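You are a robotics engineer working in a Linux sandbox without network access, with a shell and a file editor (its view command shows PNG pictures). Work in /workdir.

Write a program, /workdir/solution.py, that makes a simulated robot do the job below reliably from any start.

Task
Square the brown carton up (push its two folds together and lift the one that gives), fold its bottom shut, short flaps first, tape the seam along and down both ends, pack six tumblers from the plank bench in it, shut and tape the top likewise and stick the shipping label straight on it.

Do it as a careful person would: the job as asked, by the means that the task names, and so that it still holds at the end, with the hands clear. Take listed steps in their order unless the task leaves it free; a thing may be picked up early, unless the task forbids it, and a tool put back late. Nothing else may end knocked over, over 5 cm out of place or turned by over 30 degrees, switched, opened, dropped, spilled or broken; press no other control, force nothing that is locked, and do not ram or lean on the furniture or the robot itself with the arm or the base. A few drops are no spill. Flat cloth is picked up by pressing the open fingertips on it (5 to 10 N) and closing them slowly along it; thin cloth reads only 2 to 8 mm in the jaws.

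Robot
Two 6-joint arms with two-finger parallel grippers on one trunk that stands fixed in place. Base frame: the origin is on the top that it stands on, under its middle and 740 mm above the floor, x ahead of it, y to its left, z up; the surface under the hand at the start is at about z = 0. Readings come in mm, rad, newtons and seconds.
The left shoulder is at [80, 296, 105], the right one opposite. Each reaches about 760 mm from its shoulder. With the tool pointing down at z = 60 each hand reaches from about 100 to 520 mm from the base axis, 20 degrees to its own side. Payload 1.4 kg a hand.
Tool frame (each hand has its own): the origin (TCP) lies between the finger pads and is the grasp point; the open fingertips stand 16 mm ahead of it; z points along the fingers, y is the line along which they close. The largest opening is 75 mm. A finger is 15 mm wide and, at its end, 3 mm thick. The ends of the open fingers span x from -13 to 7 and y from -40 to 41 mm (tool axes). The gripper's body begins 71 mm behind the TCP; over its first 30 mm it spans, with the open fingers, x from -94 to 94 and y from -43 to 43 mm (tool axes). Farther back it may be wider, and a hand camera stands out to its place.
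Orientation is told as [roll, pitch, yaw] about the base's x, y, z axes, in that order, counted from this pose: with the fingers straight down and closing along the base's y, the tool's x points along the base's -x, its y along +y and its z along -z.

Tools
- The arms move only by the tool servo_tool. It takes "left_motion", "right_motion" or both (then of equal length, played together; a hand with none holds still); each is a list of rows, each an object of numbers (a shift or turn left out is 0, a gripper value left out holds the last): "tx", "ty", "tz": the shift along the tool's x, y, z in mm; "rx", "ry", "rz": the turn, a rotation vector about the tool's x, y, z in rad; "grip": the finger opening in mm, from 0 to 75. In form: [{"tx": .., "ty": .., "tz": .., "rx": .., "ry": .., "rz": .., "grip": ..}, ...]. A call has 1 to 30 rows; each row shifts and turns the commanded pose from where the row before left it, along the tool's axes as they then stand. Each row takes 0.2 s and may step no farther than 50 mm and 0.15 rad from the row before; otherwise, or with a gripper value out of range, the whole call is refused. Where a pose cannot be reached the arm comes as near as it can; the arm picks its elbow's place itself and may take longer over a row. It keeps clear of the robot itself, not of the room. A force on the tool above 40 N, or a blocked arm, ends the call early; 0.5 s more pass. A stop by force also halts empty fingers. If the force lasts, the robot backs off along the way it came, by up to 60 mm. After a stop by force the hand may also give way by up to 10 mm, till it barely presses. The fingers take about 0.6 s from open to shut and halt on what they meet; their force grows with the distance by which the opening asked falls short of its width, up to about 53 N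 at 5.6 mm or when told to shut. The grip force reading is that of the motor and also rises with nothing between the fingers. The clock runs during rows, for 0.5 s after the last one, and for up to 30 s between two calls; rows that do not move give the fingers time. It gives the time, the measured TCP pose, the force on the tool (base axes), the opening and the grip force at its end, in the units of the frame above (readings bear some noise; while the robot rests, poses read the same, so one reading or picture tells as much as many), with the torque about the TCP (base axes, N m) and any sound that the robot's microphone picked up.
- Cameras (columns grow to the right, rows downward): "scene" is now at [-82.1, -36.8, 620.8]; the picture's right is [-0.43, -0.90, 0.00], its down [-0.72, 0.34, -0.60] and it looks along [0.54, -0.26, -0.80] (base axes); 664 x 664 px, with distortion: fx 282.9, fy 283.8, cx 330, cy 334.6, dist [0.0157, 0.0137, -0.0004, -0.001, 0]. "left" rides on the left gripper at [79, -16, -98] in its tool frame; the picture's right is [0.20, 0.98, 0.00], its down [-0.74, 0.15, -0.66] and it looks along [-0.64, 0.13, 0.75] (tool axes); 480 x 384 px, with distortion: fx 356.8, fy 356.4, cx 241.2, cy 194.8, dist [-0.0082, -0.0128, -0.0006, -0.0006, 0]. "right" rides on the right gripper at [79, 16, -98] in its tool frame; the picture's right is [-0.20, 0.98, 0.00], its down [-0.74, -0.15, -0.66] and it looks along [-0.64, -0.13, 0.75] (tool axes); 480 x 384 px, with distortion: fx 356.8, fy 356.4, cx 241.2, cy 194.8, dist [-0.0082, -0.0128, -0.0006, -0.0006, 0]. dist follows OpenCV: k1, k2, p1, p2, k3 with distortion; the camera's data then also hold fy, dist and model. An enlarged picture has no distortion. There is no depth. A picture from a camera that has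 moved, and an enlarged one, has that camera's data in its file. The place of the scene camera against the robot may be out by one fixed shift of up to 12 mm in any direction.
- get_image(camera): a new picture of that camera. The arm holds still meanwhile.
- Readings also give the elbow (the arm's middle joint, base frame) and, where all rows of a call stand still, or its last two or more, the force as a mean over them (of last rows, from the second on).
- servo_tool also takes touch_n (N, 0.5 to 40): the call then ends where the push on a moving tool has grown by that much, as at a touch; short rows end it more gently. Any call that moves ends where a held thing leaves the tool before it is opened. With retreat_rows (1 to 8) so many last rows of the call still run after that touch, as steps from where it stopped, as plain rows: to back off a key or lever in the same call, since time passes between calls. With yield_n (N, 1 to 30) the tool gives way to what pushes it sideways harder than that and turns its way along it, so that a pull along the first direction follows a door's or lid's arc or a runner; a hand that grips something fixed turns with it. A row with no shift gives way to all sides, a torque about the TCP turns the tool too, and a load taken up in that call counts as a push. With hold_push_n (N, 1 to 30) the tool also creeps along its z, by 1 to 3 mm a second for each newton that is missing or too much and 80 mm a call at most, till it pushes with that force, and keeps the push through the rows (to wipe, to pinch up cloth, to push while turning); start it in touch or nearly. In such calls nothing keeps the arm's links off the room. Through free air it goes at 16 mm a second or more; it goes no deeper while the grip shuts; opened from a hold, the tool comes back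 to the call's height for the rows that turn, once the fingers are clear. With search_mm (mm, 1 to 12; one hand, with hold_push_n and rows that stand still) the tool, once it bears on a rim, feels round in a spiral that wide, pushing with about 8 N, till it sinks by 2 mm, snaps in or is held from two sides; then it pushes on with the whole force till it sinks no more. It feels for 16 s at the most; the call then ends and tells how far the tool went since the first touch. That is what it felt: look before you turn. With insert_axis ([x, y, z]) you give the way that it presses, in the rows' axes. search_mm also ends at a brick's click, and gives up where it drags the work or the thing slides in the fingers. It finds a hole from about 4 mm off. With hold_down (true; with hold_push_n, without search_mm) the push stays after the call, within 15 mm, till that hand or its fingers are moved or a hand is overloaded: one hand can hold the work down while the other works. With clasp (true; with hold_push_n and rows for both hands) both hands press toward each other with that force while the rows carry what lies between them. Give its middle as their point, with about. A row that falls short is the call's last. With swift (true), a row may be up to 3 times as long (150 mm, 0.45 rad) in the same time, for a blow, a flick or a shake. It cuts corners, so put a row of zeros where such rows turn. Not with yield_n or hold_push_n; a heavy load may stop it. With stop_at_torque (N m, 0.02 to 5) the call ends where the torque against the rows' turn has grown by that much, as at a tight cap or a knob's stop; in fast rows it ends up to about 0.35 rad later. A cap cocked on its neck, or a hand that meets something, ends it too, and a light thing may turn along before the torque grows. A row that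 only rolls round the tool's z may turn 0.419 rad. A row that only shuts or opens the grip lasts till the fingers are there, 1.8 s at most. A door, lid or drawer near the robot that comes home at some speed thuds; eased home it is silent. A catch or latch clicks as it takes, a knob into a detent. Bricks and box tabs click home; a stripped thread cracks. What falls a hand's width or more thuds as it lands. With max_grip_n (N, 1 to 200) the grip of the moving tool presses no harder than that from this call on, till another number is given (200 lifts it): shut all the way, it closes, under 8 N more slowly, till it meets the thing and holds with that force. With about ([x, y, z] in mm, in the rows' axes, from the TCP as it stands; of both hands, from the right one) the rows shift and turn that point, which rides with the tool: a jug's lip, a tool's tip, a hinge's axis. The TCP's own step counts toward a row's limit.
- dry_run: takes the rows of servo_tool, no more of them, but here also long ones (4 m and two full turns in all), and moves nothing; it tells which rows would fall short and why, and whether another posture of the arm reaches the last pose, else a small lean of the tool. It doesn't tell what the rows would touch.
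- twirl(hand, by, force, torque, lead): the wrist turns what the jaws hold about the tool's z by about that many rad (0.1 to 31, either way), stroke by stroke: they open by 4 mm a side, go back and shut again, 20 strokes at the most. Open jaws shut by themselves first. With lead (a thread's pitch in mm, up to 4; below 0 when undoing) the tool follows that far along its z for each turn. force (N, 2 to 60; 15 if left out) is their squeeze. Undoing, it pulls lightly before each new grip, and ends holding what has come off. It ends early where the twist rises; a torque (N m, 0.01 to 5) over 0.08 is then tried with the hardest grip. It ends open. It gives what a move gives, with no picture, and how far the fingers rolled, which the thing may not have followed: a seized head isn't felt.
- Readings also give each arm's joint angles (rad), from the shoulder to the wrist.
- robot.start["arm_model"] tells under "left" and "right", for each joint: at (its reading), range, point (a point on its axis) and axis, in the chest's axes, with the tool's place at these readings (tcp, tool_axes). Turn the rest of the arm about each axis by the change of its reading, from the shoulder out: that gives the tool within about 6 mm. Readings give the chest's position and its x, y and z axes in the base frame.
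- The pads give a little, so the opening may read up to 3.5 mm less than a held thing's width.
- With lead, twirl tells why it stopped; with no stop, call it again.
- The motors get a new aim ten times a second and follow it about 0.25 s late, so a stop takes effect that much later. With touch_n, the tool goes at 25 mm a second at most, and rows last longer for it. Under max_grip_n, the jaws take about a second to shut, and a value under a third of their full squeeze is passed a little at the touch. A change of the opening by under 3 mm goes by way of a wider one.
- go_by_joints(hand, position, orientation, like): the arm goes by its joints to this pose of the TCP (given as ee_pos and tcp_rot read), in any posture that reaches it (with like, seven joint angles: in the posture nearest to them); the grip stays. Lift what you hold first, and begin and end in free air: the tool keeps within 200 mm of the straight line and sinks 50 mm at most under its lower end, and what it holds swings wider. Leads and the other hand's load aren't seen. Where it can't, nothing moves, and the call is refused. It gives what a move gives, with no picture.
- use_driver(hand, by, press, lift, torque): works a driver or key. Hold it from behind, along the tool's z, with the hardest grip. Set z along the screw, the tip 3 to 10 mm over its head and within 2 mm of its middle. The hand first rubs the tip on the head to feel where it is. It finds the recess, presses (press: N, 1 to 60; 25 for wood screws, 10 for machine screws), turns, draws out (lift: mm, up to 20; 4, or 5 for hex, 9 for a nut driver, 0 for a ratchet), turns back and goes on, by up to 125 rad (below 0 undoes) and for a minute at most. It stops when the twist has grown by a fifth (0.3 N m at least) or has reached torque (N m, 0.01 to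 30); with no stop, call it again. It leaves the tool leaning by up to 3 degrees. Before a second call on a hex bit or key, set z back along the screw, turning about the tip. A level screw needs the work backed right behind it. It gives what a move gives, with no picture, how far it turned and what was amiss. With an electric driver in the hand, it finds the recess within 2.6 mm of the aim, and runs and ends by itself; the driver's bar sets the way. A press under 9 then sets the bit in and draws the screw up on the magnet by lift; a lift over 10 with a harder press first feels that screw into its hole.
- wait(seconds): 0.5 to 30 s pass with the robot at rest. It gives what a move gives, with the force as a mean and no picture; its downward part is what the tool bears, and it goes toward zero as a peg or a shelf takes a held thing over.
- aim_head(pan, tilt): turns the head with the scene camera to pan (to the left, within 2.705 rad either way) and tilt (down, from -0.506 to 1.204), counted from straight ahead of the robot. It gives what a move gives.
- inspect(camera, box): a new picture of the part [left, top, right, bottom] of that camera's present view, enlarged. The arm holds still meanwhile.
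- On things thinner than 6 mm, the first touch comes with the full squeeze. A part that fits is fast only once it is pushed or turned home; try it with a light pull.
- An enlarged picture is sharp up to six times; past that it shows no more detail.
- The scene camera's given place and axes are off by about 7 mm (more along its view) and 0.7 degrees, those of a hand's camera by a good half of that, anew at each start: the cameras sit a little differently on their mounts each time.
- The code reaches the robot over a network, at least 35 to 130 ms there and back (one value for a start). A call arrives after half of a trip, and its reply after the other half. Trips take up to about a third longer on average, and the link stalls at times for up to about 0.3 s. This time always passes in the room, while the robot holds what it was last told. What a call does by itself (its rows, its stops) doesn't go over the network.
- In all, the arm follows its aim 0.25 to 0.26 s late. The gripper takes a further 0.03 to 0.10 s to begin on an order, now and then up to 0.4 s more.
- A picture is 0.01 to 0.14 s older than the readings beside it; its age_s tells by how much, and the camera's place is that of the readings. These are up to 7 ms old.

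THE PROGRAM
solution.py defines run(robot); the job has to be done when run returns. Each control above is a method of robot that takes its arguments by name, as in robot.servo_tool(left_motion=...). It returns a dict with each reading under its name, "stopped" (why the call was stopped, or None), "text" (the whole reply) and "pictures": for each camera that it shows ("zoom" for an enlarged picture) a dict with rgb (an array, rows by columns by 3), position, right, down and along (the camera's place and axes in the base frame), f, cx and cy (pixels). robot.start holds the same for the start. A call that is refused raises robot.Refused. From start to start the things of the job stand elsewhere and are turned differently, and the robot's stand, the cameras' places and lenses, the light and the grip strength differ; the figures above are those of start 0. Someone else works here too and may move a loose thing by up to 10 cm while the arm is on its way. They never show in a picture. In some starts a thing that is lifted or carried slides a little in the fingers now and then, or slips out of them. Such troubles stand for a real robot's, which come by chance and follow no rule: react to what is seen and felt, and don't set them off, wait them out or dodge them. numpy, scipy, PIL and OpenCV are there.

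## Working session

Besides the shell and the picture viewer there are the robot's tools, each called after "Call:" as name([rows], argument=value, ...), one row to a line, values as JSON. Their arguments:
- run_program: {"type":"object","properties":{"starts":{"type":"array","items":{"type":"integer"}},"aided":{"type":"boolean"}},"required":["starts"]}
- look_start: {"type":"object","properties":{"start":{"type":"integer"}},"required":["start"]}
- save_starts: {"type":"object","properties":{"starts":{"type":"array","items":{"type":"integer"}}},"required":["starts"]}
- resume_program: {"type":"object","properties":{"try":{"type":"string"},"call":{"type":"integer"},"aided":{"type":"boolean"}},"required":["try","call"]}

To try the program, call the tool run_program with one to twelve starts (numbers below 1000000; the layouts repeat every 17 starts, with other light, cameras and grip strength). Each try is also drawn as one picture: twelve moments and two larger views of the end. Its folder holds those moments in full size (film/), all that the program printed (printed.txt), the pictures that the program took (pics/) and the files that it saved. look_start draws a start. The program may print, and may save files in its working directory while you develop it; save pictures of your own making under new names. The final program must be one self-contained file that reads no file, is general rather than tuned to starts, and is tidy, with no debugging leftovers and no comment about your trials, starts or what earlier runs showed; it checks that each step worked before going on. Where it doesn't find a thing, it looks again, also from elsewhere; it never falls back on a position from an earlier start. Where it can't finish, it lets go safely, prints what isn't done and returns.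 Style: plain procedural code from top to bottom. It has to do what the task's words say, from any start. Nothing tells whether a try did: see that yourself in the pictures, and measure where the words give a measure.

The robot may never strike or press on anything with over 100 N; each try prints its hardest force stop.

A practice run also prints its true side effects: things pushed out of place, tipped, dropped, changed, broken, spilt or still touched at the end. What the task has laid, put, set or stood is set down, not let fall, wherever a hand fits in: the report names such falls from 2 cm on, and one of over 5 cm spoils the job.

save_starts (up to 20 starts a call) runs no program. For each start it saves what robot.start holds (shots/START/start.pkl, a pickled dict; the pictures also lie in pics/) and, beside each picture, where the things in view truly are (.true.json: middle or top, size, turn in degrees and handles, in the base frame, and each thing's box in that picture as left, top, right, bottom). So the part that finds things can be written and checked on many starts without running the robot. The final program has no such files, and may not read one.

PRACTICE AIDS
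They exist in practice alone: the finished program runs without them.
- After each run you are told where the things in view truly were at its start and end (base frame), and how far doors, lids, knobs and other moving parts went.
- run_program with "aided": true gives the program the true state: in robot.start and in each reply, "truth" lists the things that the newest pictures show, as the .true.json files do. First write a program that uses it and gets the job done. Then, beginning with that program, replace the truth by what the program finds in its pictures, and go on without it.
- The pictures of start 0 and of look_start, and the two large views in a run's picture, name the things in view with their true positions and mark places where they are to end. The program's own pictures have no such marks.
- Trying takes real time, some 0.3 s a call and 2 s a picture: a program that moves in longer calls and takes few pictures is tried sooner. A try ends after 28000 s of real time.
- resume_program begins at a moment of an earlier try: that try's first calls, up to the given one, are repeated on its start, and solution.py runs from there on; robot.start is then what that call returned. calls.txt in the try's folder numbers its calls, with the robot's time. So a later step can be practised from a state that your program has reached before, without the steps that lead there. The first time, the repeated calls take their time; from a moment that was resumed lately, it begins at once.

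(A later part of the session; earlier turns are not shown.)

Call:
run_program(starts=[1,120,121,122,123,124,125,126,128,129,131,133], aided=true)

```text
start 1: the program ran to its end; ended at 1059 s after 627 calls; force stops 0; side effects: none; picture: runs/100_start1/film.png
truly, at the start (base frame, mm): tumbler middle [195.0, 112.0, 29.0], turned -94.0 degrees; brown carton inside top [70.0, -47.0, 74.0], turned -88.0 degrees; tumbler middle [309.0, 158.0, 29.0], turned -108.0 degrees; tumbler middle [353.0, -70.0, 29.0], turned 85.0 degrees; tumbler middle [124.0, 98.0, 29.0], turned -89.0 degrees; tumbler middle [308.0, 283.0, 29.0], turned -96.0 degrees; tumbler middle [228.0, 220.0, 29.0], turned -58.0 degrees; shipping label middle [432.0, 66.0, 75.0], turned -114.0 degrees; red tape gun middle [258.0, -422.0, 29.0], turned 5.0 degrees; carton leaflet middle [606.0, -262.0, 133.0], turned -86.0 degrees; brown carton back top flap middle [196.0, -183.0, 11.0], turned to 0.0 degrees (shut 90.0, open 0.0); label feeder middle [462.0, 52.0, 38.0], turned -114.0 degrees; brown carton back wall middle [115.0, -186.0, 11.0], turned to 178.0 degrees (shut 90.0, open 0.0); brown carton front top flap middle [191.0, -43.0, 2.0], turned to 0.0 degrees (shut 90.0, open 0.0); brown carton left top flap middle [186.0, -13.0, 8.0], turned to 0.0 degrees (shut 90.0, open 0.0); brown carton back bottom flap middle [33.0, -189.0, 11.0], turned to 0.0 degrees (shut 90.0, open 0.0)
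truly, at the end (base frame, mm): brown carton middle [175.0, 35.0, 47.0], turned 9.0 degrees; tumbler middle [184.0, -1.0, 33.0], turned -158.0 degrees; shipping label middle [194.0, -61.0, 95.0], turned -80.0 degrees; brown carton back top flap middle [199.0, -71.0, 93.0], turned to 90.2 degrees (shut 90.0, open 0.0)
truly, parts that move: brown carton back top flap turns from 90 (shut) to 0 (open) degrees: 0 at the start, -0.1 to 90.3 on the way, 90.2 at the end; brown carton back wall turns from 90 (shut) to 0 (open) degrees: 178 at the start, 45 to 178 on the way, 92.7 at the end; brown carton front top flap turns from 90 (shut) to 0 (open) degrees: 0 at the start, 0 to 90.3 on the way, 90.2 at the end; brown carton left top flap turns from 90 (shut) to 0 (open) degrees: 0 at the start, -1.5 to 112.4 on the way, 89.9 at the end; brown carton back bottom flap turns from 90 (shut) to 0 (open) degrees: 0 at the start, -0.2 to 90.3 on the way, 90 at the end; brown carton left wall turns from 90 (shut) to 0 (open) degrees: 2 at the start, 2 to 135 on the way, 87.3 at the end; brown carton left bottom flap turns from 90 (shut) to 0 (open) degrees: 0 at the start, 0 to 152.7 on the way, 89.7 at the end; brown carton front bottom flap turns from 90 (shut) to 0 (open) degrees: 0 at the start, 0 to 90.3 on the way, 90 at the end
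provoked swing
provoked swing
calls 627 clock 1059 real 1453

start 120: the program ran to its end; ended at 1015 s after 588 calls; force stops 0; side effects: none; picture: runs/100_start120/film.png
truly, at the start (base frame, mm): tumbler middle [195.0, 112.0, 29.0], turned -94.0 degrees; brown carton inside top [70.0, -47.0, 74.0], turned -88.0 degrees; tumbler middle [309.0, 158.0, 29.0], turned -108.0 degrees; tumbler middle [353.0, -70.0, 29.0], turned 85.0 degrees; tumbler middle [124.0, 98.0, 29.0], turned -89.0 degrees; tumbler middle [308.0, 283.0, 29.0], turned -96.0 degrees; tumbler middle [228.0, 220.0, 29.0], turned -58.0 degrees; shipping label middle [432.0, 66.0, 75.0], turned -114.0 degrees; red tape gun middle [258.0, -422.0, 29.0], turned 5.0 degrees; carton leaflet middle [606.0, -262.0, 133.0], turned -86.0 degrees; brown carton back top flap middle [196.0, -183.0, 11.0], turned to 0.0 degrees (shut 90.0, open 0.0); label feeder middle [462.0, 52.0, 38.0], turned -114.0 degrees; brown carton back wall middle [115.0, -186.0, 11.0], turned to 178.0 degrees (shut 90.0, open 0.0); brown carton front top flap middle [191.0, -43.0, 2.0], turned to 0.0 degrees (shut 90.0, open 0.0); brown carton left top flap middle [186.0, -13.0, 8.0], turned to 0.0 degrees (shut 90.0, open 0.0); brown carton back bottom flap middle [33.0, -189.0, 11.0], turned to 0.0 degrees (shut 90.0, open 0.0)
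truly, at the end (base frame, mm): brown carton middle [171.0, 38.0, 47.0], turned 11.0 degrees; tumbler middle [178.0, 3.0, 33.0], turned -156.0 degrees; shipping label middle [193.0, -59.0, 95.0], turned -78.0 degrees; brown carton back top flap middle [197.0, -67.0, 93.0], turned to 90.2 degrees (shut 90.0, open 0.0)
truly, parts that move: brown carton back top flap turns from 90 (shut) to 0 (open) degrees: 0 at the start, -0.3 to 90.3 on the way, 90.2 at the end; brown carton back wall turns from 90 (shut) to 0 (open) degrees: 178 at the start, 45 to 178 on the way, 92.2 at the end; brown carton front top flap turns from 90 (shut) to 0 (open) degrees: 0 at the start, 0 to 90.3 on the way, 90.2 at the end; brown carton left top flap turns from 90 (shut) to 0 (open) degrees: 0 at the start, -1.3 to 112.3 on the way, 89.8 at the end; brown carton back bottom flap turns from 90 (shut) to 0 (open) degrees: 0 at the start, -0.2 to 90.4 on the way, 90 at the end; brown carton left wall turns from 90 (shut) to 0 (open) degrees: 2 at the start, 2 to 135 on the way, 87.8 at the end; brown carton left bottom flap turns from 90 (shut) to 0 (open) degrees: 0 at the start, 0 to 153.2 on the way, 89.7 at the end; brown carton front bottom flap turns from 90 (shut) to 0 (open) degrees: 0 at the start, 0 to 90.3 on the way, 90 at the end
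calls 588 clock 1015 real 1313

start 121: the program ran to its end; ended at 1136 s after 637 calls; force stops 0; side effects: none; picture: runs/100_start121/film.png
truly, at the start (base frame, mm): tumbler middle [269.0, 6.0, 29.0], turned -106.0 degrees; brown carton inside top [144.0, -153.0, 74.0], turned -86.0 degrees; tumbler middle [337.0, 95.0, 29.0], turned -98.0 degrees; tumbler middle [184.0, 84.0, 29.0], turned -82.0 degrees; tumbler middle [309.0, 208.0, 29.0], turned -109.0 degrees; tumbler middle [212.0, 179.0, 29.0], turned -66.0 degrees; tumbler middle [186.0, 9.0, 29.0], turned -96.0 degrees; shipping label middle [384.0, -43.0, 75.0], turned -92.0 degrees; brown carton back top flap middle [275.0, -283.0, 11.0], turned to 0.0 degrees (shut 90.0, open 0.0); carton leaflet middle [591.0, -367.0, 133.0], turned -81.0 degrees; brown carton back wall middle [194.0, -289.0, 11.0], turned to 178.0 degrees (shut 90.0, open 0.0); brown carton front top flap middle [264.0, -143.0, 2.0], turned to 0.0 degrees (shut 90.0, open 0.0); brown carton left top flap middle [258.0, -114.0, 8.0], turned to 0.0 degrees (shut 90.0, open 0.0); label feeder middle [417.0, -45.0, 38.0], turned -92.0 degrees; red tape gun middle [173.0, -487.0, 29.0], turned 15.0 degrees; brown carton left wall middle [181.0, -120.0, 8.0], turned to 2.0 degrees (shut 90.0, open 0.0)
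truly, at the end (base frame, mm): brown carton middle [177.0, 38.0, 47.0], turned 10.0 degrees; tumbler middle [183.0, 2.0, 33.0], turned -142.0 degrees; shipping label middle [192.0, -56.0, 95.0], turned -78.0 degrees; brown carton back top flap middle [204.0, -67.0, 93.0], turned to 90.2 degrees (shut 90.0, open 0.0)
truly, parts that move: brown carton back top flap turns from 90 (shut) to 0 (open) degrees: 0 at the start, 0 to 90.4 on the way, 90.2 at the end; brown carton back wall turns from 90 (shut) to 0 (open) degrees: 178 at the start, 45 to 178 on the way, 92.8 at the end; brown carton front top flap turns from 90 (shut) to 0 (open) degrees: 0 at the start, 0 to 90.3 on the way, 90.2 at the end; brown carton left top flap turns from 90 (shut) to 0 (open) degrees: 0 at the start, -1.7 to 113.5 on the way, 89.9 at the end; brown carton left wall turns from 90 (shut) to 0 (open) degrees: 2 at the start, 2 to 135 on the way, 87.2 at the end; brown carton left bottom flap turns from 90 (shut) to 0 (open) degrees: 0 at the start, 0 to 153.2 on the way, 89.7 at the end; brown carton front bottom flap turns from 90 (shut) to 0 (open) degrees: 0 at the start, 0 to 90.4 on the way, 90 at the end; brown carton back bottom flap turns from 90 (shut) to 0 (open) degrees: 0 at the start, 0 to 90.4 on the way, 90 at the end
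[355] While packing the tumblers: a tumbler is not where it was
calls 637 clock 1136 real 1441

start 122: the program ran to its end; ended at 1093 s after 613 calls; force stops 0; side effects: none; picture: runs/100_start122/film.png
truly, at the start (base frame, mm): brown carton middle [272.0, -392.0, 2.0], turned -45.0 degrees; tumbler middle [346.0, -245.0, 29.0], turned 52.0 degrees; tumbler middle [414.0, -317.0, 29.0], turned -146.0 degrees; tumbler middle [168.0, -18.0, 29.0], turned -45.0 degrees; tumbler middle [226.0, -190.0, 29.0], turned -45.0 degrees; tumbler middle [111.0, -76.0, 29.0], turned -45.0 degrees; tumbler middle [283.0, -133.0, 29.0], turned -45.0 degrees; shipping label middle [398.0, -196.0, 75.0], turned -45.0 degrees; brown carton front top flap middle [330.0, -335.0, 2.0], turned to 0.0 degrees (shut 90.0, open 0.0); brown carton left top flap middle [306.0, -316.0, 8.0], turned to 0.0 degrees (shut 90.0, open 0.0); label feeder middle [421.0, -173.0, 38.0], turned -45.0 degrees; brown carton back top flap middle [429.0, -434.0, 11.0], turned to 0.0 degrees (shut 90.0, open 0.0); brown carton left wall middle [251.0, -371.0, 8.0], turned to 2.0 degrees (shut 90.0, open 0.0); brown carton back wall middle [371.0, -491.0, 11.0], turned to 178.0 degrees (shut 90.0, open 0.0); brown carton left bottom flap middle [196.0, -426.0, 8.0], turned to 0.0 degrees (shut 90.0, open 0.0); brown carton front bottom flap middle [215.0, -450.0, 2.0], turned to 0.0 degrees (shut 90.0, open 0.0)
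truly, at the end (base frame, mm): brown carton middle [163.0, 37.0, 47.0], turned 11.0 degrees; tumbler middle [172.0, 0.0, 33.0], turned -111.0 degrees; shipping label middle [191.0, -58.0, 95.0], turned -76.0 degrees; brown carton back top flap middle [190.0, -67.0, 93.0], turned to 89.9 degrees (shut 90.0, open 0.0)
truly, parts that move: brown carton front top flap turns from 90 (shut) to 0 (open) degrees: 0 at the start, 0 to 90.3 on the way, 90 at the end; brown carton left top flap turns from 90 (shut) to 0 (open) degrees: 0 at the start, -1.6 to 112.9 on the way, 89.7 at the end; brown carton back top flap turns from 90 (shut) to 0 (open) degrees: 0 at the start, 0 to 90.3 on the way, 89.9 at the end; brown carton left wall turns from 90 (shut) to 0 (open) degrees: 2 at the start, 2 to 135 on the way, 87.2 at the end; brown carton back wall turns from 90 (shut) to 0 (open) degrees: 178 at the start, 45 to 178 on the way, 92.8 at the end; brown carton left bottom flap turns from 90 (shut) to 0 (open) degrees: 0 at the start, 0 to 153 on the way, 89.7 at the end; brown carton front bottom flap turns from 90 (shut) to 0 (open) degrees: 0 at the start, 0 to 90.4 on the way, 90 at the end; brown carton back bottom flap turns from 90 (shut) to 0 (open) degrees: 0 at the start, -1.6 to 90.3 on the way, 90 at the end
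calls 613 clock 1093 real 1413

start 123: the program ran to its end; ended at 1077 s after 601 calls; force stops 0; side effects: none; picture: runs/100_start123/film.png
truly, at the start (base frame, mm): tumbler middle [239.0, -89.0, 29.0], turned -45.0 degrees; tumbler middle [400.0, -301.0, 29.0], turned 38.0 degrees; tumbler middle [239.0, -204.0, 29.0], turned -45.0 degrees; tumbler middle [354.0, -204.0, 29.0], turned -45.0 degrees; tumbler middle [296.0, -146.0, 29.0], turned -45.0 degrees; tumbler middle [182.0, -146.0, 29.0], turned -45.0 degrees; shipping label middle [469.0, -267.0, 75.0], turned -45.0 degrees; label feeder middle [492.0, -243.0, 38.0], turned -45.0 degrees; brown carton left top flap middle [376.0, -387.0, 8.0], turned to 0.0 degrees (shut 90.0, open 0.0); brown carton front top flap middle [400.0, -406.0, 2.0], turned to 0.0 degrees (shut 90.0, open 0.0); brown carton left wall middle [322.0, -442.0, 8.0], turned to 2.0 degrees (shut 90.0, open 0.0); brown carton back top flap middle [499.0, -505.0, 11.0], turned to 0.0 degrees (shut 90.0, open 0.0); brown carton left bottom flap middle [267.0, -497.0, 8.0], turned to 0.0 degrees (shut 90.0, open 0.0); brown carton front bottom flap middle [285.0, -521.0, 2.0], turned to 0.0 degrees (shut 90.0, open 0.0); brown carton back wall middle [442.0, -562.0, 11.0], turned to 178.0 degrees (shut 90.0, open 0.0); brown carton back bottom flap middle [384.0, -620.0, 11.0], turned to 0.0 degrees (shut 90.0, open 0.0)
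truly, at the end (base frame, mm): brown carton middle [174.0, 32.0, 47.0], turned 10.0 degrees; tumbler middle [181.0, -3.0, 33.0], turned 45.0 degrees; shipping label middle [183.0, -13.0, 95.0], turned 101.0 degrees; brown carton back top flap middle [198.0, -73.0, 93.0], turned to 89.9 degrees (shut 90.0, open 0.0)
truly, parts that move: brown carton left top flap turns from 90 (shut) to 0 (open) degrees: 0 at the start, -1.1 to 113.4 on the way, 89.9 at the end; brown carton front top flap turns from 90 (shut) to 0 (open) degrees: 0 at the start, 0 to 90.3 on the way, 90.2 at the end; brown carton left wall turns from 90 (shut) to 0 (open) degrees: 2 at the start, 2 to 135 on the way, 87.6 at the end; brown carton back top flap turns from 90 (shut) to 0 (open) degrees: 0 at the start, 0 to 90.3 on the way, 89.9 at the end; brown carton left bottom flap turns from 90 (shut) to 0 (open) degrees: 0 at the start, 0 to 152.3 on the way, 89.7 at the end; brown carton front bottom flap turns from 90 (shut) to 0 (open) degrees: 0 at the start, 0 to 90.3 on the way, 90 at the end; brown carton back wall turns from 90 (shut) to 0 (open) degrees: 178 at the start, 45 to 178 on the way, 92.4 at the end; brown carton back bottom flap turns from 90 (shut) to 0 (open) degrees: 0 at the start, -0.4 to 90.3 on the way, 90 at the end
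calls 601 clock 1077 real 1409

start 124: the program ran to its end; ended at 1129 s after 622 calls; force stops 0; side effects: none; picture: runs/100_start124/film.png
truly, at the start (base frame, mm): brown carton middle [343.0, -463.0, 2.0], turned -45.0 degrees; tumbler middle [296.0, -261.0, 29.0], turned -45.0 degrees; tumbler middle [182.0, -146.0, 29.0], turned -45.0 degrees; tumbler middle [354.0, -204.0, 29.0], turned -45.0 degrees; tumbler middle [239.0, -89.0, 29.0], turned -45.0 degrees; tumbler middle [239.0, -204.0, 29.0], turned -45.0 degrees; tumbler middle [515.0, -372.0, 29.0], turned 117.0 degrees; shipping label middle [469.0, -267.0, 75.0], turned -45.0 degrees; label feeder middle [492.0, -243.0, 38.0], turned -45.0 degrees; brown carton left top flap middle [376.0, -387.0, 8.0], turned to 0.0 degrees (shut 90.0, open 0.0); brown carton front top flap middle [400.0, -406.0, 2.0], turned to 0.0 degrees (shut 90.0, open 0.0); brown carton left wall middle [322.0, -442.0, 8.0], turned to 2.0 degrees (shut 90.0, open 0.0); brown carton back top flap middle [499.0, -505.0, 11.0], turned to 0.0 degrees (shut 90.0, open 0.0); brown carton left bottom flap middle [267.0, -497.0, 8.0], turned to 0.0 degrees (shut 90.0, open 0.0); brown carton front bottom flap middle [285.0, -521.0, 2.0], turned to 0.0 degrees (shut 90.0, open 0.0); brown carton back wall middle [442.0, -562.0, 11.0], turned to 178.0 degrees (shut 90.0, open 0.0)
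truly, at the end (base frame, mm): brown carton middle [174.0, 37.0, 47.0], turned 11.0 degrees; tumbler middle [183.0, 2.0, 33.0], turned -118.0 degrees; shipping label middle [183.0, -4.0, 95.0], turned 100.0 degrees; brown carton back top flap middle [199.0, -68.0, 93.0], turned to 89.7 degrees (shut 90.0, open 0.0)
truly, parts that move: brown carton left top flap turns from 90 (shut) to 0 (open) degrees: 0 at the start, -1.3 to 112.3 on the way, 89.7 at the end; brown carton front top flap turns from 90 (shut) to 0 (open) degrees: 0 at the start, 0 to 90.3 on the way, 89.8 at the end; brown carton left wall turns from 90 (shut) to 0 (open) degrees: 2 at the start, 2 to 135 on the way, 88 at the end; brown carton back top flap turns from 90 (shut) to 0 (open) degrees: 0 at the start, -0.1 to 90.3 on the way, 89.7 at the end; brown carton left bottom flap turns from 90 (shut) to 0 (open) degrees: 0 at the start, 0 to 151.7 on the way, 89.7 at the end; brown carton front bottom flap turns from 90 (shut) to 0 (open) degrees: 0 at the start, -1.5 to 90.3 on the way, 90 at the end; brown carton back wall turns from 90 (shut) to 0 (open) degrees: 178 at the start, 45 to 178 on the way, 92 at the end; brown carton right top flap turns from 90 (shut) to 0 (open) degrees: -0 at the start, -0 to 113.6 on the way, 89.7 at the end
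[100] While making room: a tumbler is not where it was
calls 622 clock 1129 real 1482

start 125: the program ran to its end; ended at 1102 s after 598 calls; force stops 0; side effects: none; picture: runs/100_start125/film.png
truly, at the start (base frame, mm): tumbler middle [261.0, -50.0, 29.0], turned -55.0 degrees; tumbler middle [19.0, -126.0, 29.0], turned -20.0 degrees; tumbler middle [266.0, -179.0, 29.0], turned -23.0 degrees; tumbler middle [318.0, 9.0, 29.0], turned -47.0 degrees; tumbler middle [354.0, -227.0, 29.0], turned 131.0 degrees; tumbler middle [183.0, -140.0, 29.0], turned -26.0 degrees; shipping label middle [364.0, -103.0, 75.0], turned -65.0 degrees; brown carton back top flap middle [403.0, -379.0, 11.0], turned to 0.0 degrees (shut 90.0, open 0.0); brown carton front top flap middle [273.0, -328.0, 2.0], turned to 0.0 degrees (shut 90.0, open 0.0); brown carton left top flap middle [244.0, -320.0, 8.0], turned to 0.0 degrees (shut 90.0, open 0.0); brown carton back wall middle [374.0, -454.0, 11.0], turned to 178.0 degrees (shut 90.0, open 0.0); label feeder middle [394.0, -89.0, 38.0], turned -65.0 degrees; brown carton left wall middle [215.0, -392.0, 8.0], turned to 2.0 degrees (shut 90.0, open 0.0); brown carton back bottom flap middle [344.0, -530.0, 11.0], turned to 0.0 degrees (shut 90.0, open 0.0); brown carton front bottom flap middle [214.0, -479.0, 2.0], turned to 0.0 degrees (shut 90.0, open 0.0); brown carton left bottom flap middle [187.0, -465.0, 8.0], turned to 0.0 degrees (shut 90.0, open 0.0)
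truly, at the end (base frame, mm): brown carton middle [167.0, -35.0, 47.0], turned -14.0 degrees; tumbler middle [140.0, -144.0, 33.0], turned -155.0 degrees; tumbler middle [159.0, -68.0, 33.0], turned 58.0 degrees; tumbler middle [213.0, -155.0, 36.0], turned 4.0 degrees; tumbler middle [234.0, -87.0, 36.0], turned 6.0 degrees; shipping label middle [394.0, -150.0, 75.0], turned -66.0 degrees; brown carton back top flap middle [145.0, -148.0, 115.0], turned to 52.8 degrees (shut 90.0, open 0.0); brown carton right top flap middle [217.0, -123.0, 90.0], turned to 88.7 degrees (shut 90.0, open 0.0); brown carton front top flap middle [161.0, -59.0, 119.0], turned to 43.5 degrees (shut 90.0, open 0.0)
truly, parts that move: brown carton back top flap turns from 90 (shut) to 0 (open) degrees: 0 at the start, 0 to 90.4 on the way, 52.8 at the end; brown carton front top flap turns from 90 (shut) to 0 (open) degrees: 0 at the start, -0.6 to 80.4 on the way, 43.5 at the end; brown carton left top flap turns from 90 (shut) to 0 (open) degrees: 0 at the start, -2.1 to 111.8 on the way, 88.4 at the end; brown carton back wall turns from 90 (shut) to 0 (open) degrees: 178 at the start, 45 to 178 on the way, 92.7 at the end; brown carton left wall turns from 90 (shut) to 0 (open) degrees: 2 at the start, 2 to 135 on the way, 87.3 at the end; brown carton back bottom flap turns from 90 (shut) to 0 (open) degrees: 0 at the start, -2.9 to 90.3 on the way, 90 at the end; brown carton front bottom flap turns from 90 (shut) to 0 (open) degrees: 0 at the start, 0 to 90.3 on the way, 90 at the end; brown carton left bottom flap turns from 90 (shut) to 0 (open) degrees: 0 at the start, 0 to 152.8 on the way, 89.7 at the end
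[518] While folding the long top flaps: a move ended early: stopped in row 6 (left hand): the arm was blocked (hand on something outside); the commanded pose is now the measured one
[580] While taping the top: the carton cannot be brought to its place
[589] While taping the top: the carton cannot be brought to its place
[596] While taping the top: the carton cannot be brought to its place
halted
calls 598 clock 1100 real 1412

start 126: the program ran to its end; ended at 1179 s after 639 calls; force stops 0; side effects: none; picture: runs/100_start126/film.png
truly, at the start (base frame, mm): brown carton middle [365.0, -514.0, 2.0], turned -52.0 degrees; tumbler middle [494.0, -409.0, 29.0], turned -95.0 degrees; brown carton inside top [334.0, -538.0, 74.0], turned -52.0 degrees; tumbler middle [310.0, -160.0, 29.0], turned -45.0 degrees; tumbler middle [367.0, -217.0, 29.0], turned -45.0 degrees; tumbler middle [310.0, -274.0, 29.0], turned -45.0 degrees; tumbler middle [424.0, -274.0, 29.0], turned -45.0 degrees; tumbler middle [252.0, -217.0, 29.0], turned -45.0 degrees; shipping label middle [540.0, -337.0, 75.0], turned -45.0 degrees; brown carton left bottom flap middle [285.0, -538.0, 8.0], turned to 0.0 degrees (shut 90.0, open 0.0); brown carton front bottom flap middle [301.0, -564.0, 2.0], turned to 0.0 degrees (shut 90.0, open 0.0); brown carton back bottom flap middle [387.0, -674.0, 11.0], turned to 0.0 degrees (shut 90.0, open 0.0); brown carton left wall middle [346.0, -490.0, 8.0], turned to 2.0 degrees (shut 90.0, open 0.0); brown carton right bottom flap middle [409.0, -695.0, 4.0], turned to -0.0 degrees (shut 90.0, open 0.0); brown carton back wall middle [451.0, -624.0, 11.0], turned to 178.0 degrees (shut 90.0, open 0.0); brown carton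 left top flap middle [407.0, -442.0, 8.0], turned to 0.0 degrees (shut 90.0, open 0.0)
truly, at the end (base frame, mm): brown carton middle [175.0, 32.0, 47.0], turned 9.0 degrees; tumbler middle [184.0, -2.0, 33.0], turned 16.0 degrees; shipping label middle [186.0, -13.0, 95.0], turned 100.0 degrees; brown carton back top flap middle [199.0, -73.0, 93.0], turned to 90.1 degrees (shut 90.0, open 0.0)
truly, parts that move: brown carton left bottom flap turns from 90 (shut) to 0 (open) degrees: 0 at the start, 0 to 152.8 on the way, 89.7 at the end; brown carton front bottom flap turns from 90 (shut) to 0 (open) degrees: 0 at the start, -1.3 to 90.3 on the way, 90 at the end; brown carton back bottom flap turns from 90 (shut) to 0 (open) degrees: 0 at the start, -1.5 to 90.3 on the way, 90 at the end; brown carton left wall turns from 90 (shut) to 0 (open) degrees: 2 at the start, 2 to 135 on the way, 87.2 at the end; brown carton right bottom flap turns from 90 (shut) to 0 (open) degrees: -0 at the start, -0 to 152.6 on the way, 89.7 at the end; brown carton back wall turns from 90 (shut) to 0 (open) degrees: 178 at the start, 45 to 178 on the way, 92.8 at the end; brown carton left top flap turns from 90 (shut) to 0 (open) degrees: 0 at the start, -1.9 to 112.5 on the way, 89.9 at the end; brown carton front top flap turns from 90 (shut) to 0 (open) degrees: 0 at the start, 0 to 90.3 on the way, 90.3 at the end
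calls 639 clock 1178 real 1451

start 128: the program ran to its end; ended at 389 s after 351 calls; force stops 0; side effects: none; picture: runs/100_start128/film.png
truly, at the start (base frame, mm): tumbler middle [189.0, 83.0, 29.0], turned -100.0 degrees; brown carton inside top [94.0, -78.0, 74.0], turned -91.0 degrees; tumbler middle [343.0, -130.0, 29.0], turned -110.0 degrees; tumbler middle [199.0, 161.0, 29.0], turned -60.0 degrees; tumbler middle [369.0, 267.0, 29.0], turned -89.0 degrees; tumbler middle [278.0, 168.0, 29.0], turned -63.0 degrees; tumbler middle [208.0, 301.0, 29.0], turned -79.0 degrees; shipping label middle [312.0, 22.0, 75.0], turned -81.0 degrees; carton leaflet middle [588.0, -196.0, 133.0], turned -88.0 degrees; brown carton back top flap middle [213.0, -220.0, 11.0], turned to 0.0 degrees (shut 90.0, open 0.0); red tape gun middle [194.0, -430.0, 29.0], turned 0.0 degrees; label feeder middle [344.0, 26.0, 38.0], turned -81.0 degrees; brown carton back wall middle [132.0, -219.0, 11.0], turned to 178.0 degrees (shut 90.0, open 0.0); brown carton front top flap middle [215.0, -80.0, 2.0], turned to 0.0 degrees (shut 90.0, open 0.0); brown carton left top flap middle [212.0, -50.0, 8.0], turned to 0.0 degrees (shut 90.0, open 0.0); brown carton back bottom flap middle [51.0, -218.0, 11.0], turned to 0.0 degrees (shut 90.0, open 0.0)
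truly, at the end (base frame, mm): brown carton middle [134.0, -79.0, 2.0], turned -91.0 degrees; tumbler middle [361.0, 343.0, 29.0], turned -75.0 degrees; brown carton inside top [94.0, -78.0, 74.0], turned -91.0 degrees; tumbler middle [335.0, -71.0, 22.0], turned -164.0 degrees; tumbler middle [282.0, 404.0, 29.0], turned 11.0 degrees; tumbler middle [200.0, 443.0, 29.0], turned -74.0 degrees; tumbler middle [365.0, -202.0, 29.0], turned -9.0 degrees; tumbler middle [362.0, -303.0, 29.0], turned -179.0 degrees; shipping label middle [312.0, 22.0, 75.0], turned -81.0 degrees
truly, parts that move: brown carton back top flap turns from 90 (shut) to 0 (open) degrees: 0 at the start, 0 to 0 on the way, 0 at the end; brown carton back wall turns from 90 (shut) to 0 (open) degrees: 178 at the start, 178 to 178 on the way, 178 at the end; brown carton front top flap turns from 90 (shut) to 0 (open) degrees: 0 at the start, 0 to 0 on the way, 0 at the end; brown carton left top flap turns from 90 (shut) to 0 (open) degrees: 0 at the start, 0 to 0 on the way, 0 at the end; brown carton back bottom flap turns from 90 (shut) to 0 (open) degrees: 0 at the start, 0 to 0 on the way, 0 at the end; brown carton left wall turns from 90 (shut) to 0 (open) degrees: 2 at the start, 2 to 2 on the way, 2 at the end; brown carton left bottom flap turns from 90 (shut) to 0 (open) degrees: 0 at the start, 0 to 0 on the way, 0 at the end; brown carton front bottom flap turns from 90 (shut) to 0 (open) degrees: 0 at the start, 0 to 0 on the way, 0 at the end
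[86] While making room: a move ended early: stopped in row 2 (right hand): the held thing left the tool; the commanded pose is now the measured one
[136] While making room: a tumbler is not where it was
[204] While making room: a tumbler is not where it was
[241] While making room: a tumbler is not where it was
[293] While making room: a tumbler is not where it was
[345] While making room: a tumbler is not where it was
FAILED at make_room
calls 351 clock 389 real 694

start 129: the program ran to its end; ended at 1142 s after 648 calls; force stops 0; side effects: none; picture: runs/100_start129/film.png
truly, at the start (base frame, mm): brown carton middle [148.0, -142.0, 2.0], turned -82.0 degrees; tumbler middle [333.0, 63.0, 29.0], turned -112.0 degrees; brown carton inside top [109.0, -148.0, 74.0], turned -82.0 degrees; tumbler middle [193.0, 18.0, 29.0], turned -90.0 degrees; tumbler middle [302.0, -44.0, 29.0], turned -83.0 degrees; tumbler middle [275.0, 144.0, 29.0], turned -120.0 degrees; tumbler middle [163.0, 197.0, 29.0], turned -97.0 degrees; tumbler middle [152.0, 91.0, 29.0], turned -106.0 degrees; shipping label middle [297.0, -167.0, 75.0], turned -84.0 degrees; label feeder middle [330.0, -163.0, 38.0], turned -84.0 degrees; brown carton back top flap middle [248.0, -269.0, 11.0], turned to 0.0 degrees (shut 90.0, open 0.0); carton leaflet middle [616.0, -335.0, 133.0], turned -90.0 degrees; brown carton back wall middle [168.0, -280.0, 11.0], turned to 178.0 degrees (shut 90.0, open 0.0); brown carton front top flap middle [228.0, -130.0, 2.0], turned to 0.0 degrees (shut 90.0, open 0.0); red tape gun middle [219.0, -500.0, 29.0], turned -8.0 degrees; brown carton left top flap middle [220.0, -101.0, 8.0], turned to 0.0 degrees (shut 90.0, open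 0.0)
truly, at the end (base frame, mm): brown carton middle [175.0, 39.0, 47.0], turned 11.0 degrees; tumbler middle [193.0, -70.0, 33.0], turned -89.0 degrees; shipping label middle [193.0, -51.0, 95.0], turned -75.0 degrees; brown carton back top flap middle [203.0, -66.0, 93.0], turned to 90.2 degrees (shut 90.0, open 0.0); label feeder middle [363.0, -168.0, 38.0], turned -85.0 degrees
truly, parts that move: brown carton back top flap turns from 90 (shut) to 0 (open) degrees: 0 at the start, 0 to 90.3 on the way, 90.2 at the end; brown carton back wall turns from 90 (shut) to 0 (open) degrees: 178 at the start, 45 to 178 on the way, 92.8 at the end; brown carton front top flap turns from 90 (shut) to 0 (open) degrees: 0 at the start, 0 to 90.3 on the way, 90.2 at the end; brown carton left top flap turns from 90 (shut) to 0 (open) degrees: 0 at the start, -1.5 to 112 on the way, 89.8 at the end; brown carton left wall turns from 90 (shut) to 0 (open) degrees: 2 at the start, 2 to 135 on the way, 87.2 at the end; brown carton left bottom flap turns from 90 (shut) to 0 (open) degrees: 0 at the start, 0 to 152 on the way, 89.7 at the end; brown carton front bottom flap turns from 90 (shut) to 0 (open) degrees: 0 at the start, 0 to 90.4 on the way, 90 at the end; brown carton back bottom flap turns from 90 (shut) to 0 (open) degrees: 0 at the start, 0 to 90.3 on the way, 90 at the end
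[118] While making room: a tumbler is not where it was
calls 648 clock 1142 real 1457

start 131: the program ran to its end; ended at 885 s after 448 calls; force stops 0; side effects: none; picture: runs/100_start131/film.png
truly, at the start (base frame, mm): brown carton middle [316.0, -478.0, 2.0], turned -26.0 degrees; tumbler middle [398.0, -177.0, 29.0], turned -14.0 degrees; brown carton inside top [299.0, -513.0, 74.0], turned -26.0 degrees; tumbler middle [376.0, -321.0, 29.0], turned -38.0 degrees; tumbler middle [297.0, -277.0, 29.0], turned -58.0 degrees; tumbler middle [450.0, -280.0, 29.0], turned -43.0 degrees; tumbler middle [309.0, -126.0, 29.0], turned -40.0 degrees; tumbler middle [236.0, -200.0, 29.0], turned -49.0 degrees; shipping label middle [552.0, -396.0, 75.0], turned -18.0 degrees; brown carton left bottom flap middle [256.0, -535.0, 8.0], turned to 0.0 degrees (shut 90.0, open 0.0); brown carton front bottom flap middle [281.0, -551.0, 2.0], turned to 0.0 degrees (shut 90.0, open 0.0); brown carton left wall middle [289.0, -465.0, 8.0], turned to 2.0 degrees (shut 90.0, open 0.0); brown carton back bottom flap middle [407.0, -611.0, 11.0], turned to 0.0 degrees (shut 90.0, open 0.0); brown carton left top flap middle [323.0, -395.0, 8.0], turned to 0.0 degrees (shut 90.0, open 0.0); brown carton back wall middle [443.0, -538.0, 11.0], turned to 178.0 degrees (shut 90.0, open 0.0); brown carton front top flap middle [351.0, -404.0, 2.0], turned to 0.0 degrees (shut 90.0, open 0.0)
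truly, at the end (base frame, mm): brown carton middle [176.0, 31.0, 117.0], turned -169.0 degrees; tumbler middle [405.0, -79.0, 29.0], turned -22.0 degrees; brown carton inside top [190.0, -39.0, 156.0], turned -169.0 degrees; tumbler middle [399.0, 21.0, 29.0], turned 51.0 degrees; tumbler middle [445.0, 102.0, 29.0], turned 8.0 degrees; tumbler middle [362.0, 179.0, 29.0], turned 0.0 degrees; tumbler middle [450.0, -280.0, 29.0], turned -43.0 degrees; shipping label middle [552.0, -396.0, 75.0], turned -18.0 degrees; tumbler middle [398.0, -177.0, 29.0], turned -14.0 degrees; brown carton back bottom flap middle [194.0, -83.0, 184.0], turned to 51.8 degrees (shut 90.0, open 0.0); brown carton left bottom flap middle [253.0, -26.0, 158.0], turned to 90.8 degrees (shut 90.0, open 0.0); brown carton front bottom flap middle [182.0, 4.0, 184.0], turned to 51.9 degrees (shut 90.0, open 0.0); brown carton back wall middle [199.0, -111.0, 117.0], turned to 91.9 degrees (shut 90.0, open 0.0); brown carton right bottom flap middle [123.0, -53.0, 158.0], turned to 90.9 degrees (shut 90.0, open 0.0); brown carton left wall middle [288.0, -21.0, 117.0], turned to 88.1 degrees (shut 90.0, open 0.0)
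truly, parts that move: brown carton left bottom flap turns from 90 (shut) to 0 (open) degrees: 0 at the start, 0 to 153.2 on the way, 90.8 at the end; brown carton front bottom flap turns from 90 (shut) to 0 (open) degrees: 0 at the start, 0 to 90.4 on the way, 51.9 at the end; brown carton left wall turns from 90 (shut) to 0 (open) degrees: 2 at the start, 2 to 135 on the way, 88.1 at the end; brown carton back bottom flap turns from 90 (shut) to 0 (open) degrees: 0 at the start, -0.3 to 90.4 on the way, 51.8 at the end; brown carton left top flap turns from 90 (shut) to 0 (open) degrees: 0 at the start, 0 to 0 on the way, 0 at the end; brown carton back wall turns from 90 (shut) to 0 (open) degrees: 178 at the start, 45 to 178 on the way, 91.9 at the end; brown carton front top flap turns from 90 (shut) to 0 (open) degrees: 0 at the start, 0 to 0.1 on the way, 0.1 at the end; brown carton back top flap turns from 90 (shut) to 0 (open) degrees: 0 at the start, 0 to 0 on the way, 0 at the end
[250] While taping the bottom: the tape gun cannot be brought within reach
[316] While taping the bottom: the tape gun cannot be brought within reach
[381] While taping the bottom: the tape gun cannot be brought within reach
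[446] While taping the bottom: the tape gun cannot be brought within reach
halted
calls 448 clock 884 real 1061

start 133: the program ran to its end; ended at 1143 s after 649 calls; force stops 0; side effects: none; picture: runs/100_start133/film.png
truly, at the start (base frame, mm): tumbler middle [296.0, -146.0, 29.0], turned -45.0 degrees; tumbler middle [239.0, -89.0, 29.0], turned -45.0 degrees; tumbler middle [354.0, -204.0, 29.0], turned -45.0 degrees; tumbler middle [296.0, -261.0, 29.0], turned -45.0 degrees; tumbler middle [239.0, -204.0, 29.0], turned -45.0 degrees; tumbler middle [182.0, -146.0, 29.0], turned -45.0 degrees; shipping label middle [469.0, -267.0, 75.0], turned -45.0 degrees; label feeder middle [492.0, -243.0, 38.0], turned -45.0 degrees; brown carton left top flap middle [376.0, -387.0, 8.0], turned to 0.0 degrees (shut 90.0, open 0.0); brown carton front top flap middle [400.0, -406.0, 2.0], turned to 0.0 degrees (shut 90.0, open 0.0); brown carton left wall middle [322.0, -442.0, 8.0], turned to 2.0 degrees (shut 90.0, open 0.0); brown carton back top flap middle [499.0, -505.0, 11.0], turned to 0.0 degrees (shut 90.0, open 0.0); brown carton left bottom flap middle [267.0, -497.0, 8.0], turned to 0.0 degrees (shut 90.0, open 0.0); brown carton front bottom flap middle [285.0, -521.0, 2.0], turned to 0.0 degrees (shut 90.0, open 0.0); brown carton back wall middle [442.0, -562.0, 11.0], turned to 178.0 degrees (shut 90.0, open 0.0); brown carton back bottom flap middle [384.0, -620.0, 11.0], turned to 0.0 degrees (shut 90.0, open 0.0)
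truly, at the end (base frame, mm): brown carton middle [174.0, 33.0, 47.0], turned 10.0 degrees; tumbler middle [181.0, -2.0, 33.0], turned -120.0 degrees; shipping label middle [182.0, -12.0, 95.0], turned 100.0 degrees; brown carton back top flap middle [198.0, -72.0, 93.0], turned to 89.9 degrees (shut 90.0, open 0.0); brown carton right top flap middle [255.0, -27.0, 89.0], turned to 89.9 degrees (shut 90.0, open 0.0)
truly, parts that move: brown carton left top flap turns from 90 (shut) to 0 (open) degrees: 0 at the start, -1.4 to 112.2 on the way, 89.9 at the end; brown carton front top flap turns from 90 (shut) to 0 (open) degrees: 0 at the start, 0 to 90.3 on the way, 90.3 at the end; brown carton left wall turns from 90 (shut) to 0 (open) degrees: 2 at the start, 2 to 135 on the way, 87.2 at the end; brown carton back top flap turns from 90 (shut) to 0 (open) degrees: 0 at the start, 0 to 90.3 on the way, 89.9 at the end; brown carton left bottom flap turns from 90 (shut) to 0 (open) degrees: 0 at the start, 0 to 153.2 on the way, 89.7 at the end; brown carton front bottom flap turns from 90 (shut) to 0 (open) degrees: 0 at the start, 0 to 90.4 on the way, 90 at the end; brown carton back wall turns from 90 (shut) to 0 (open) degrees: 178 at the start, 45 to 178 on the way, 92.8 at the end; brown carton back bottom flap turns from 90 (shut) to 0 (open) degrees: 0 at the start, -0.1 to 90.3 on the way, 90 at the end
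[253] While taping the bottom: a move ended early: stopped in row 5 (right hand): the held thing left the tool; the commanded pose is now the measured one
calls 649 clock 1143 real 1443
```

```bash
cd /workdir; grep -c TROUBLE /tmp/mc/*.txt | grep -v ":0"; grep -l Traceback /tmp/mc/*.txt; ls /tmp/mc | wc -l; for d in runs/100_*; do echo $d $(grep -h "label plan\|label slip\|] label \[" $d/log.txt | cut -d' ' -f3- | tr '\n' ' ' | sed 's/\([0-9]\.[0-9]\)[0-9]*/\1/g'); done; grep "gun along" runs/100_start1/log.txt; echo; awk -F'[][]' '$2>=495 && $2<=582' runs/100_start125/log.txt | cut -c1-170; echo;  grep "gun\|slid" runs/100_start131/log.txt | head -40 | cut -c1-170
```

```text
36
runs/100_start1 plan 14 [189.7 -35.5] 10 left -25.0 1 slip [-1.2 -2.9] -2.4 [97.1 75.0] 20 [ 0.1 -25.8] 0.0 [100.5 76.3]
runs/100_start120 plan 12 [187.8 -32.7] 12 left -25.0 1 slip [ 0.3 -4.7] -2.5 [97.5 75.1] 20 [ -0.3 -27.4] 1.0 [99. 75.1]
runs/100_start121 plan 14 [190.9 -30.4] 11 right 50.0 1 slip [-3.9 1.6] 1.4 [98.3 75.3] 20 [ -4.8 -23.8] 1.5 [101. 76.9]
runs/100_start122 plan 11 [189.0 -34.2] 10 left -75.0 1 slip [-5.8 -3.0] 0.8 [93.6 72.4] 20 [ 4.3 -27. ] 2.2 [99.9 76. ]
runs/100_start123 plan 14 [187.3 -36.1] 10 right -50.0 1 slip [ 0.4 -1.2] -0.5 [97.5 75.3] 20 [-2.5 25.9] -178.9 [99.9 76. ]
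runs/100_start124 plan 14 [190.8 -31.8] 11 right -50.0 1 slip [ 1.0 -2.0] -1.4 [96.8 74.8] 20 [-2.6 29.5] 178.2 [99.6 75.4]
runs/100_start125
runs/100_start126 plan 14 [189.6 -37.6] 9 right -50.0 1 slip [-0.8 1.4] -0.4 [97.1 74.9] 20 [-0.0 25.2] -179.3 [99.5 75.9]
runs/100_start128
runs/100_start129 plan 14 [191.0 -31.1] 11 right 50.0 1 slip [1.9 3.1] 1.3 [96.9 74.3] 20 [ -3.7 -20.1] 3.0 [99.4 75.4]
runs/100_start131
runs/100_start133 plan 14 [187.7 -36.4 ] 10 right -50.0 1 slip [ 0.4 -0.9] -1.4 [97.9 75.7] 20 [-2.9 26.1] 179.8 [100.5 76.6]
[236] gun along, sideways -7.2 0.2 -0.04
[246] gun along, sideways 4.8 -2.2 0.49
[522] gun along, sideways -7.2 0.2 -0.04
[532] gun along, sideways 5.0 -11.2 0.48

[496]        C=([176,31,47.0],7,90) Fb=90 Ft=0 I=([185,-41,8.0],7,None) Kt=0 L=87 Lb=90 Lt=96 Rt=93
[496] long flap right 20.796441836137685
[496]    tight way right 4 -2 [-3, 27]
[500]        C=([176,31,47.0],7,90) Fb=90 Ft=0 I=([185,-41,8.0],7,None) K=93 Kt=17 L=87 Lt=96 Rt=94
[502]        C=([176,31,47.0],7,90) Fb=90 Ft=0 I=([185,-41,8.0],7,None) K=93 Kt=36 L=87 Lt=96 Rt=94
[504]        C=([176,31,47.0],7,90) Ft=0 I=([185,-41,8.0],7,None) K=93 Kb=90 Kt=36 L=87 Lt=82 Rt=88
[508]        C=([176,31,47.0],7,90) Ft=0 I=([185,-40,8.0],7,None) K=93 Kb=90 Kt=84 L=87 Lt=89 Rt=90
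[508] long flap left 25
[513]        C=([176,31,48.0],7,90) Ft=18 I=([185,-40,8.0],7,None) K=93 Kb=90 Kt=89 L=87 Lt=90 Rt=90
[515]        C=([176,31,48.0],7,90) Ft=38 I=([185,-40,8.0],7,None) K=93 Kb=90 Kt=90 L=87 Lt=90 Rt=90
[518]    STOP ['stopped in row 6 (left hand): the arm was blocked (hand on something outside); the commanded pose is now the measured one']
[518] While folding the long top flaps: a move ended early: stopped in row 6 (left hand): the arm was blocked (hand on something outside); the commanded pose is now the m
[518]  ['fold_top', 'fold_top_long_flaps', 'bear_down', 'steer', 'move', 'play']
[518] MARK trouble1 clock 985.8 real 1239 cpu 65
[520]        C=([176,31,47.0],7,90) Ft=72 K=93 Kb=90 Kt=81 L=87 Lt=89 R=87 Rb=90 Rt=89
[526]    tight way left 19 18 [-1, 55]
[526]    tight way right 14 0 [-13, 59]
[528]    carton [165. -41.] 10.2 [0.37 0.37 0.  ]
[528]        C=([176,31,47.0],7,90) Kt=52 Rt=89
[529] flap 2 47 0.89
[529] flap 3 53 0.91
[529] flap 0 101 0.42
[529] flap 1 77 0.59
[529]    carton [189. -39.] 8.0 [0.28 0.29 0.36 0.28 0.82 0.  ]
[529]        C=([176,31,47.0],7,90) Kt=52
[531]    tight way left 4 3 [55, 3]
[531]    tight way right 4 -3 [59, -3]
[539]        C=([174,26,47.0],9,90) Fb=90 Ft=49 K=93 Kb=90 Kt=90 L=87 Lt=101 R=87 Rb=90 Rt=90
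[548]        C=([166,-30,47.0],-12,90) Fb=90 Ft=56 K=93 Kb=90 Kt=65 L=87 Lt=89 Rb=90 Rt=89
[548] long flap right 25
[548]    tight way right 4 -1 [-1, 28]
[553]        C=([166,-30,47.0],-12,90) Fb=90 Ft=78 K=93 Kb=90 Kt=53 L=87 Lt=89 Rb=90 Rt=89
[556]        C=([166,-30,47.0],-12,90) Fb=90 Ft=79 K=93 Kb=90 Kt=53 L=87 Lt=89 Rb=90 Rt=89
[558]        C=([166,-30,47.0],-12,90) Fb=90 Ft=46 K=93 Kb=90 Kt=53 L=87 Lt=88 Rb=90 Rt=89
[561]        C=([167,-34,47.0],-14,90) Fb=90 Ft=80 K=93 Kb=90 Kt=76 L=87 Lt=89 Rb=90 Rt=89
[561] long flap left 25
[565]        C=([167,-34,47.0],-14,90) Fb=90 Ft=80 K=93 Kb=90 Kt=76 L=87 Lt=89 R=87 Rb=90 Rt=89
[568]        C=([167,-34,47.0],-14,90) Fb=90 Ft=80 K=93 Kb=90 Kt=76 L=87 Lt=89 R=87 Rb=90 Rt=89
[574]        C=([167,-35,47.0],-14,90) Fb=90 Ft=80 K=93 Kb=90 Kt=76 L=87 Lt=89 R=87 Rb=90 Rt=89
[577]        C=([167,-35,47.0],-14,90) Fb=90 Ft=44 K=93 Kb=90 Kt=53 L=87 Lt=88 Rb=90 Rt=89
[579]    carton [172. -32.] -2.3 [0.27 0.28 0.28 0.  ]
[579]        C=([167,-35,47.0],-14,90) Ft=44 Kt=53 R=87 Rt=89
[580]    carton [ 153. -104.] -14.0 [0.26 0.5  0.29 0.23 0.8  2.5 ]
[580]        C=([167,-35,47.0],-14,90) Ft=44 Kt=53 Rt=89
[580] flap 2 47 0.89
[580] flap 3 53 0.98
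[580] flaps [87, 87, 47, 53]
[580] MARK fold_top clock 1078.1 real 1381 cpu 90
[580] flap 2 47 0.89
[580] flap 3 53 0.98
[580] flaps [87, 87, 47, 53]
[580] carry 75 24 margin -58
[580] While taping the top: the carton cannot be brought to its place
[580]  ['tape_top', 'tape_shut', 'bring_carton']
[580] MARK trouble2 clock 1078.1 real 1382 cpu 90
[582]        C=([167,-35,47.0],-14,90) Ft=44 Kt=53 Rt=89

[57] gun [ 613.76 -788.95] 33.0 0.55 [ 679. -725.] []
[194] gun [ 613.56 -788.78] 33.1 0.51 [ 679. -725.] []
[194] gun goal [ 343.56 -578.78] 33.063354459802824
[194] drag gun edge_drag [-26.  -5.  26.] [-103.   80.    0.] [ 512. -709.] 33.0
[197]    slid -10.0 [ -3.   3. -15.]
[201] gun [ 555.01 -746.48] 25.1 0.51 [ 629. -692.] []
[201] gun goal [ 345.01 -566.48] 25.12634259485967
[201] drag gun edge_drag [-26.  -5.  26.] [-99.  85.   0.] [ 457. -662.] 26.0
[204]    slid -10.0 [ -5.   3. -13.]
[208] gun [ 530.96 -729.56] 22.0 0.58 [ 608. -679.] []
[208] gun goal [ 350.96 -579.56] 22.049637947871567
[208] drag gun edge_drag [-26.  -5.  26.] [-100.   83.    0.] [ 433. -648.] 23.0
[211]    slid -10.0 [ -4.   2. -12.]
[215] gun [ 525.77 -724.24] 19.6 0.58 [ 605. -677.] []
[215] gun goal [ 345.77 -574.24] 19.60348826343766
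[215] drag gun edge_drag [-26.  -5.  26.] [-100.   83.    0.] [ 428. -644.] 21.0
[218]    slid -10.0 [ -4.   3. -13.]
[222] gun [ 525.   -727.05] 20.4 0.64 [ 603. -679.] []
[222] gun goal [ 345.   -577.05] 20.381914207695278
[222] drag gun edge_drag [-26.  -5.  26.] [-100.   83.    0.] [ 428. -646.] 22.0
[225]    slid -10.0 [ -5.   1. -12.]
[229] gun [ 525.43 -722.73] 18.5 0.72 [ 605. -677.] []
[229] gun goal [ 345.43 -572.73] 18.487179320521726
[229] drag gun edge_drag [-26.  -5.  26.] [-100.   83.    0.] [ 428. -643.] 21.0
[232]    slid -10.0 [ -5.   3. -12.]
[236] gun [ 518.46 -720.36] 17.4 0.7 [ 599. -676.] []
[236] gun goal [ 338.46 -600.36] 17.37839553459122
[236] drag gun edge_drag [-26. -10.  26.] [-108.   72.    0.] [ 412. -651.] 19.0
[239]    slid -10.0 [ -3.   4. -12.]
[243] gun [ 519.37 -722.79] 16.8 0.66 [ 600. -680.] []
[243] gun goal [ 339.37 -572.79] 16.797420489505978
[243] drag gun edge_drag [-26. -10.  26.] [-100.   83.    0.] [ 418. -638.] 15.0
[246]    slid -10.0 [ -3.   3. -12.]
[250] gun [ 518.63 -725.28] 17.1 0.7 [ 599. -682.] []
[250] While taping the bottom: the tape gun cannot be brought within reach
[250]  ['tape_bottom', 'tape_shut', 'take_gun', 'draw_gun_near']
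[260] gun [ 518.87 -725.1 ] 17.0 0.7 [ 600. -682.] []
[260] gun goal [ 338.87 -575.1 ] 17.04068214761328
[260] drag gun edge_drag [-26. -10.  26.] [-100.   83.    0.] [ 417. -640.] 16.0
[263]    slid -10.0 [ -3.   1. -12.]
```

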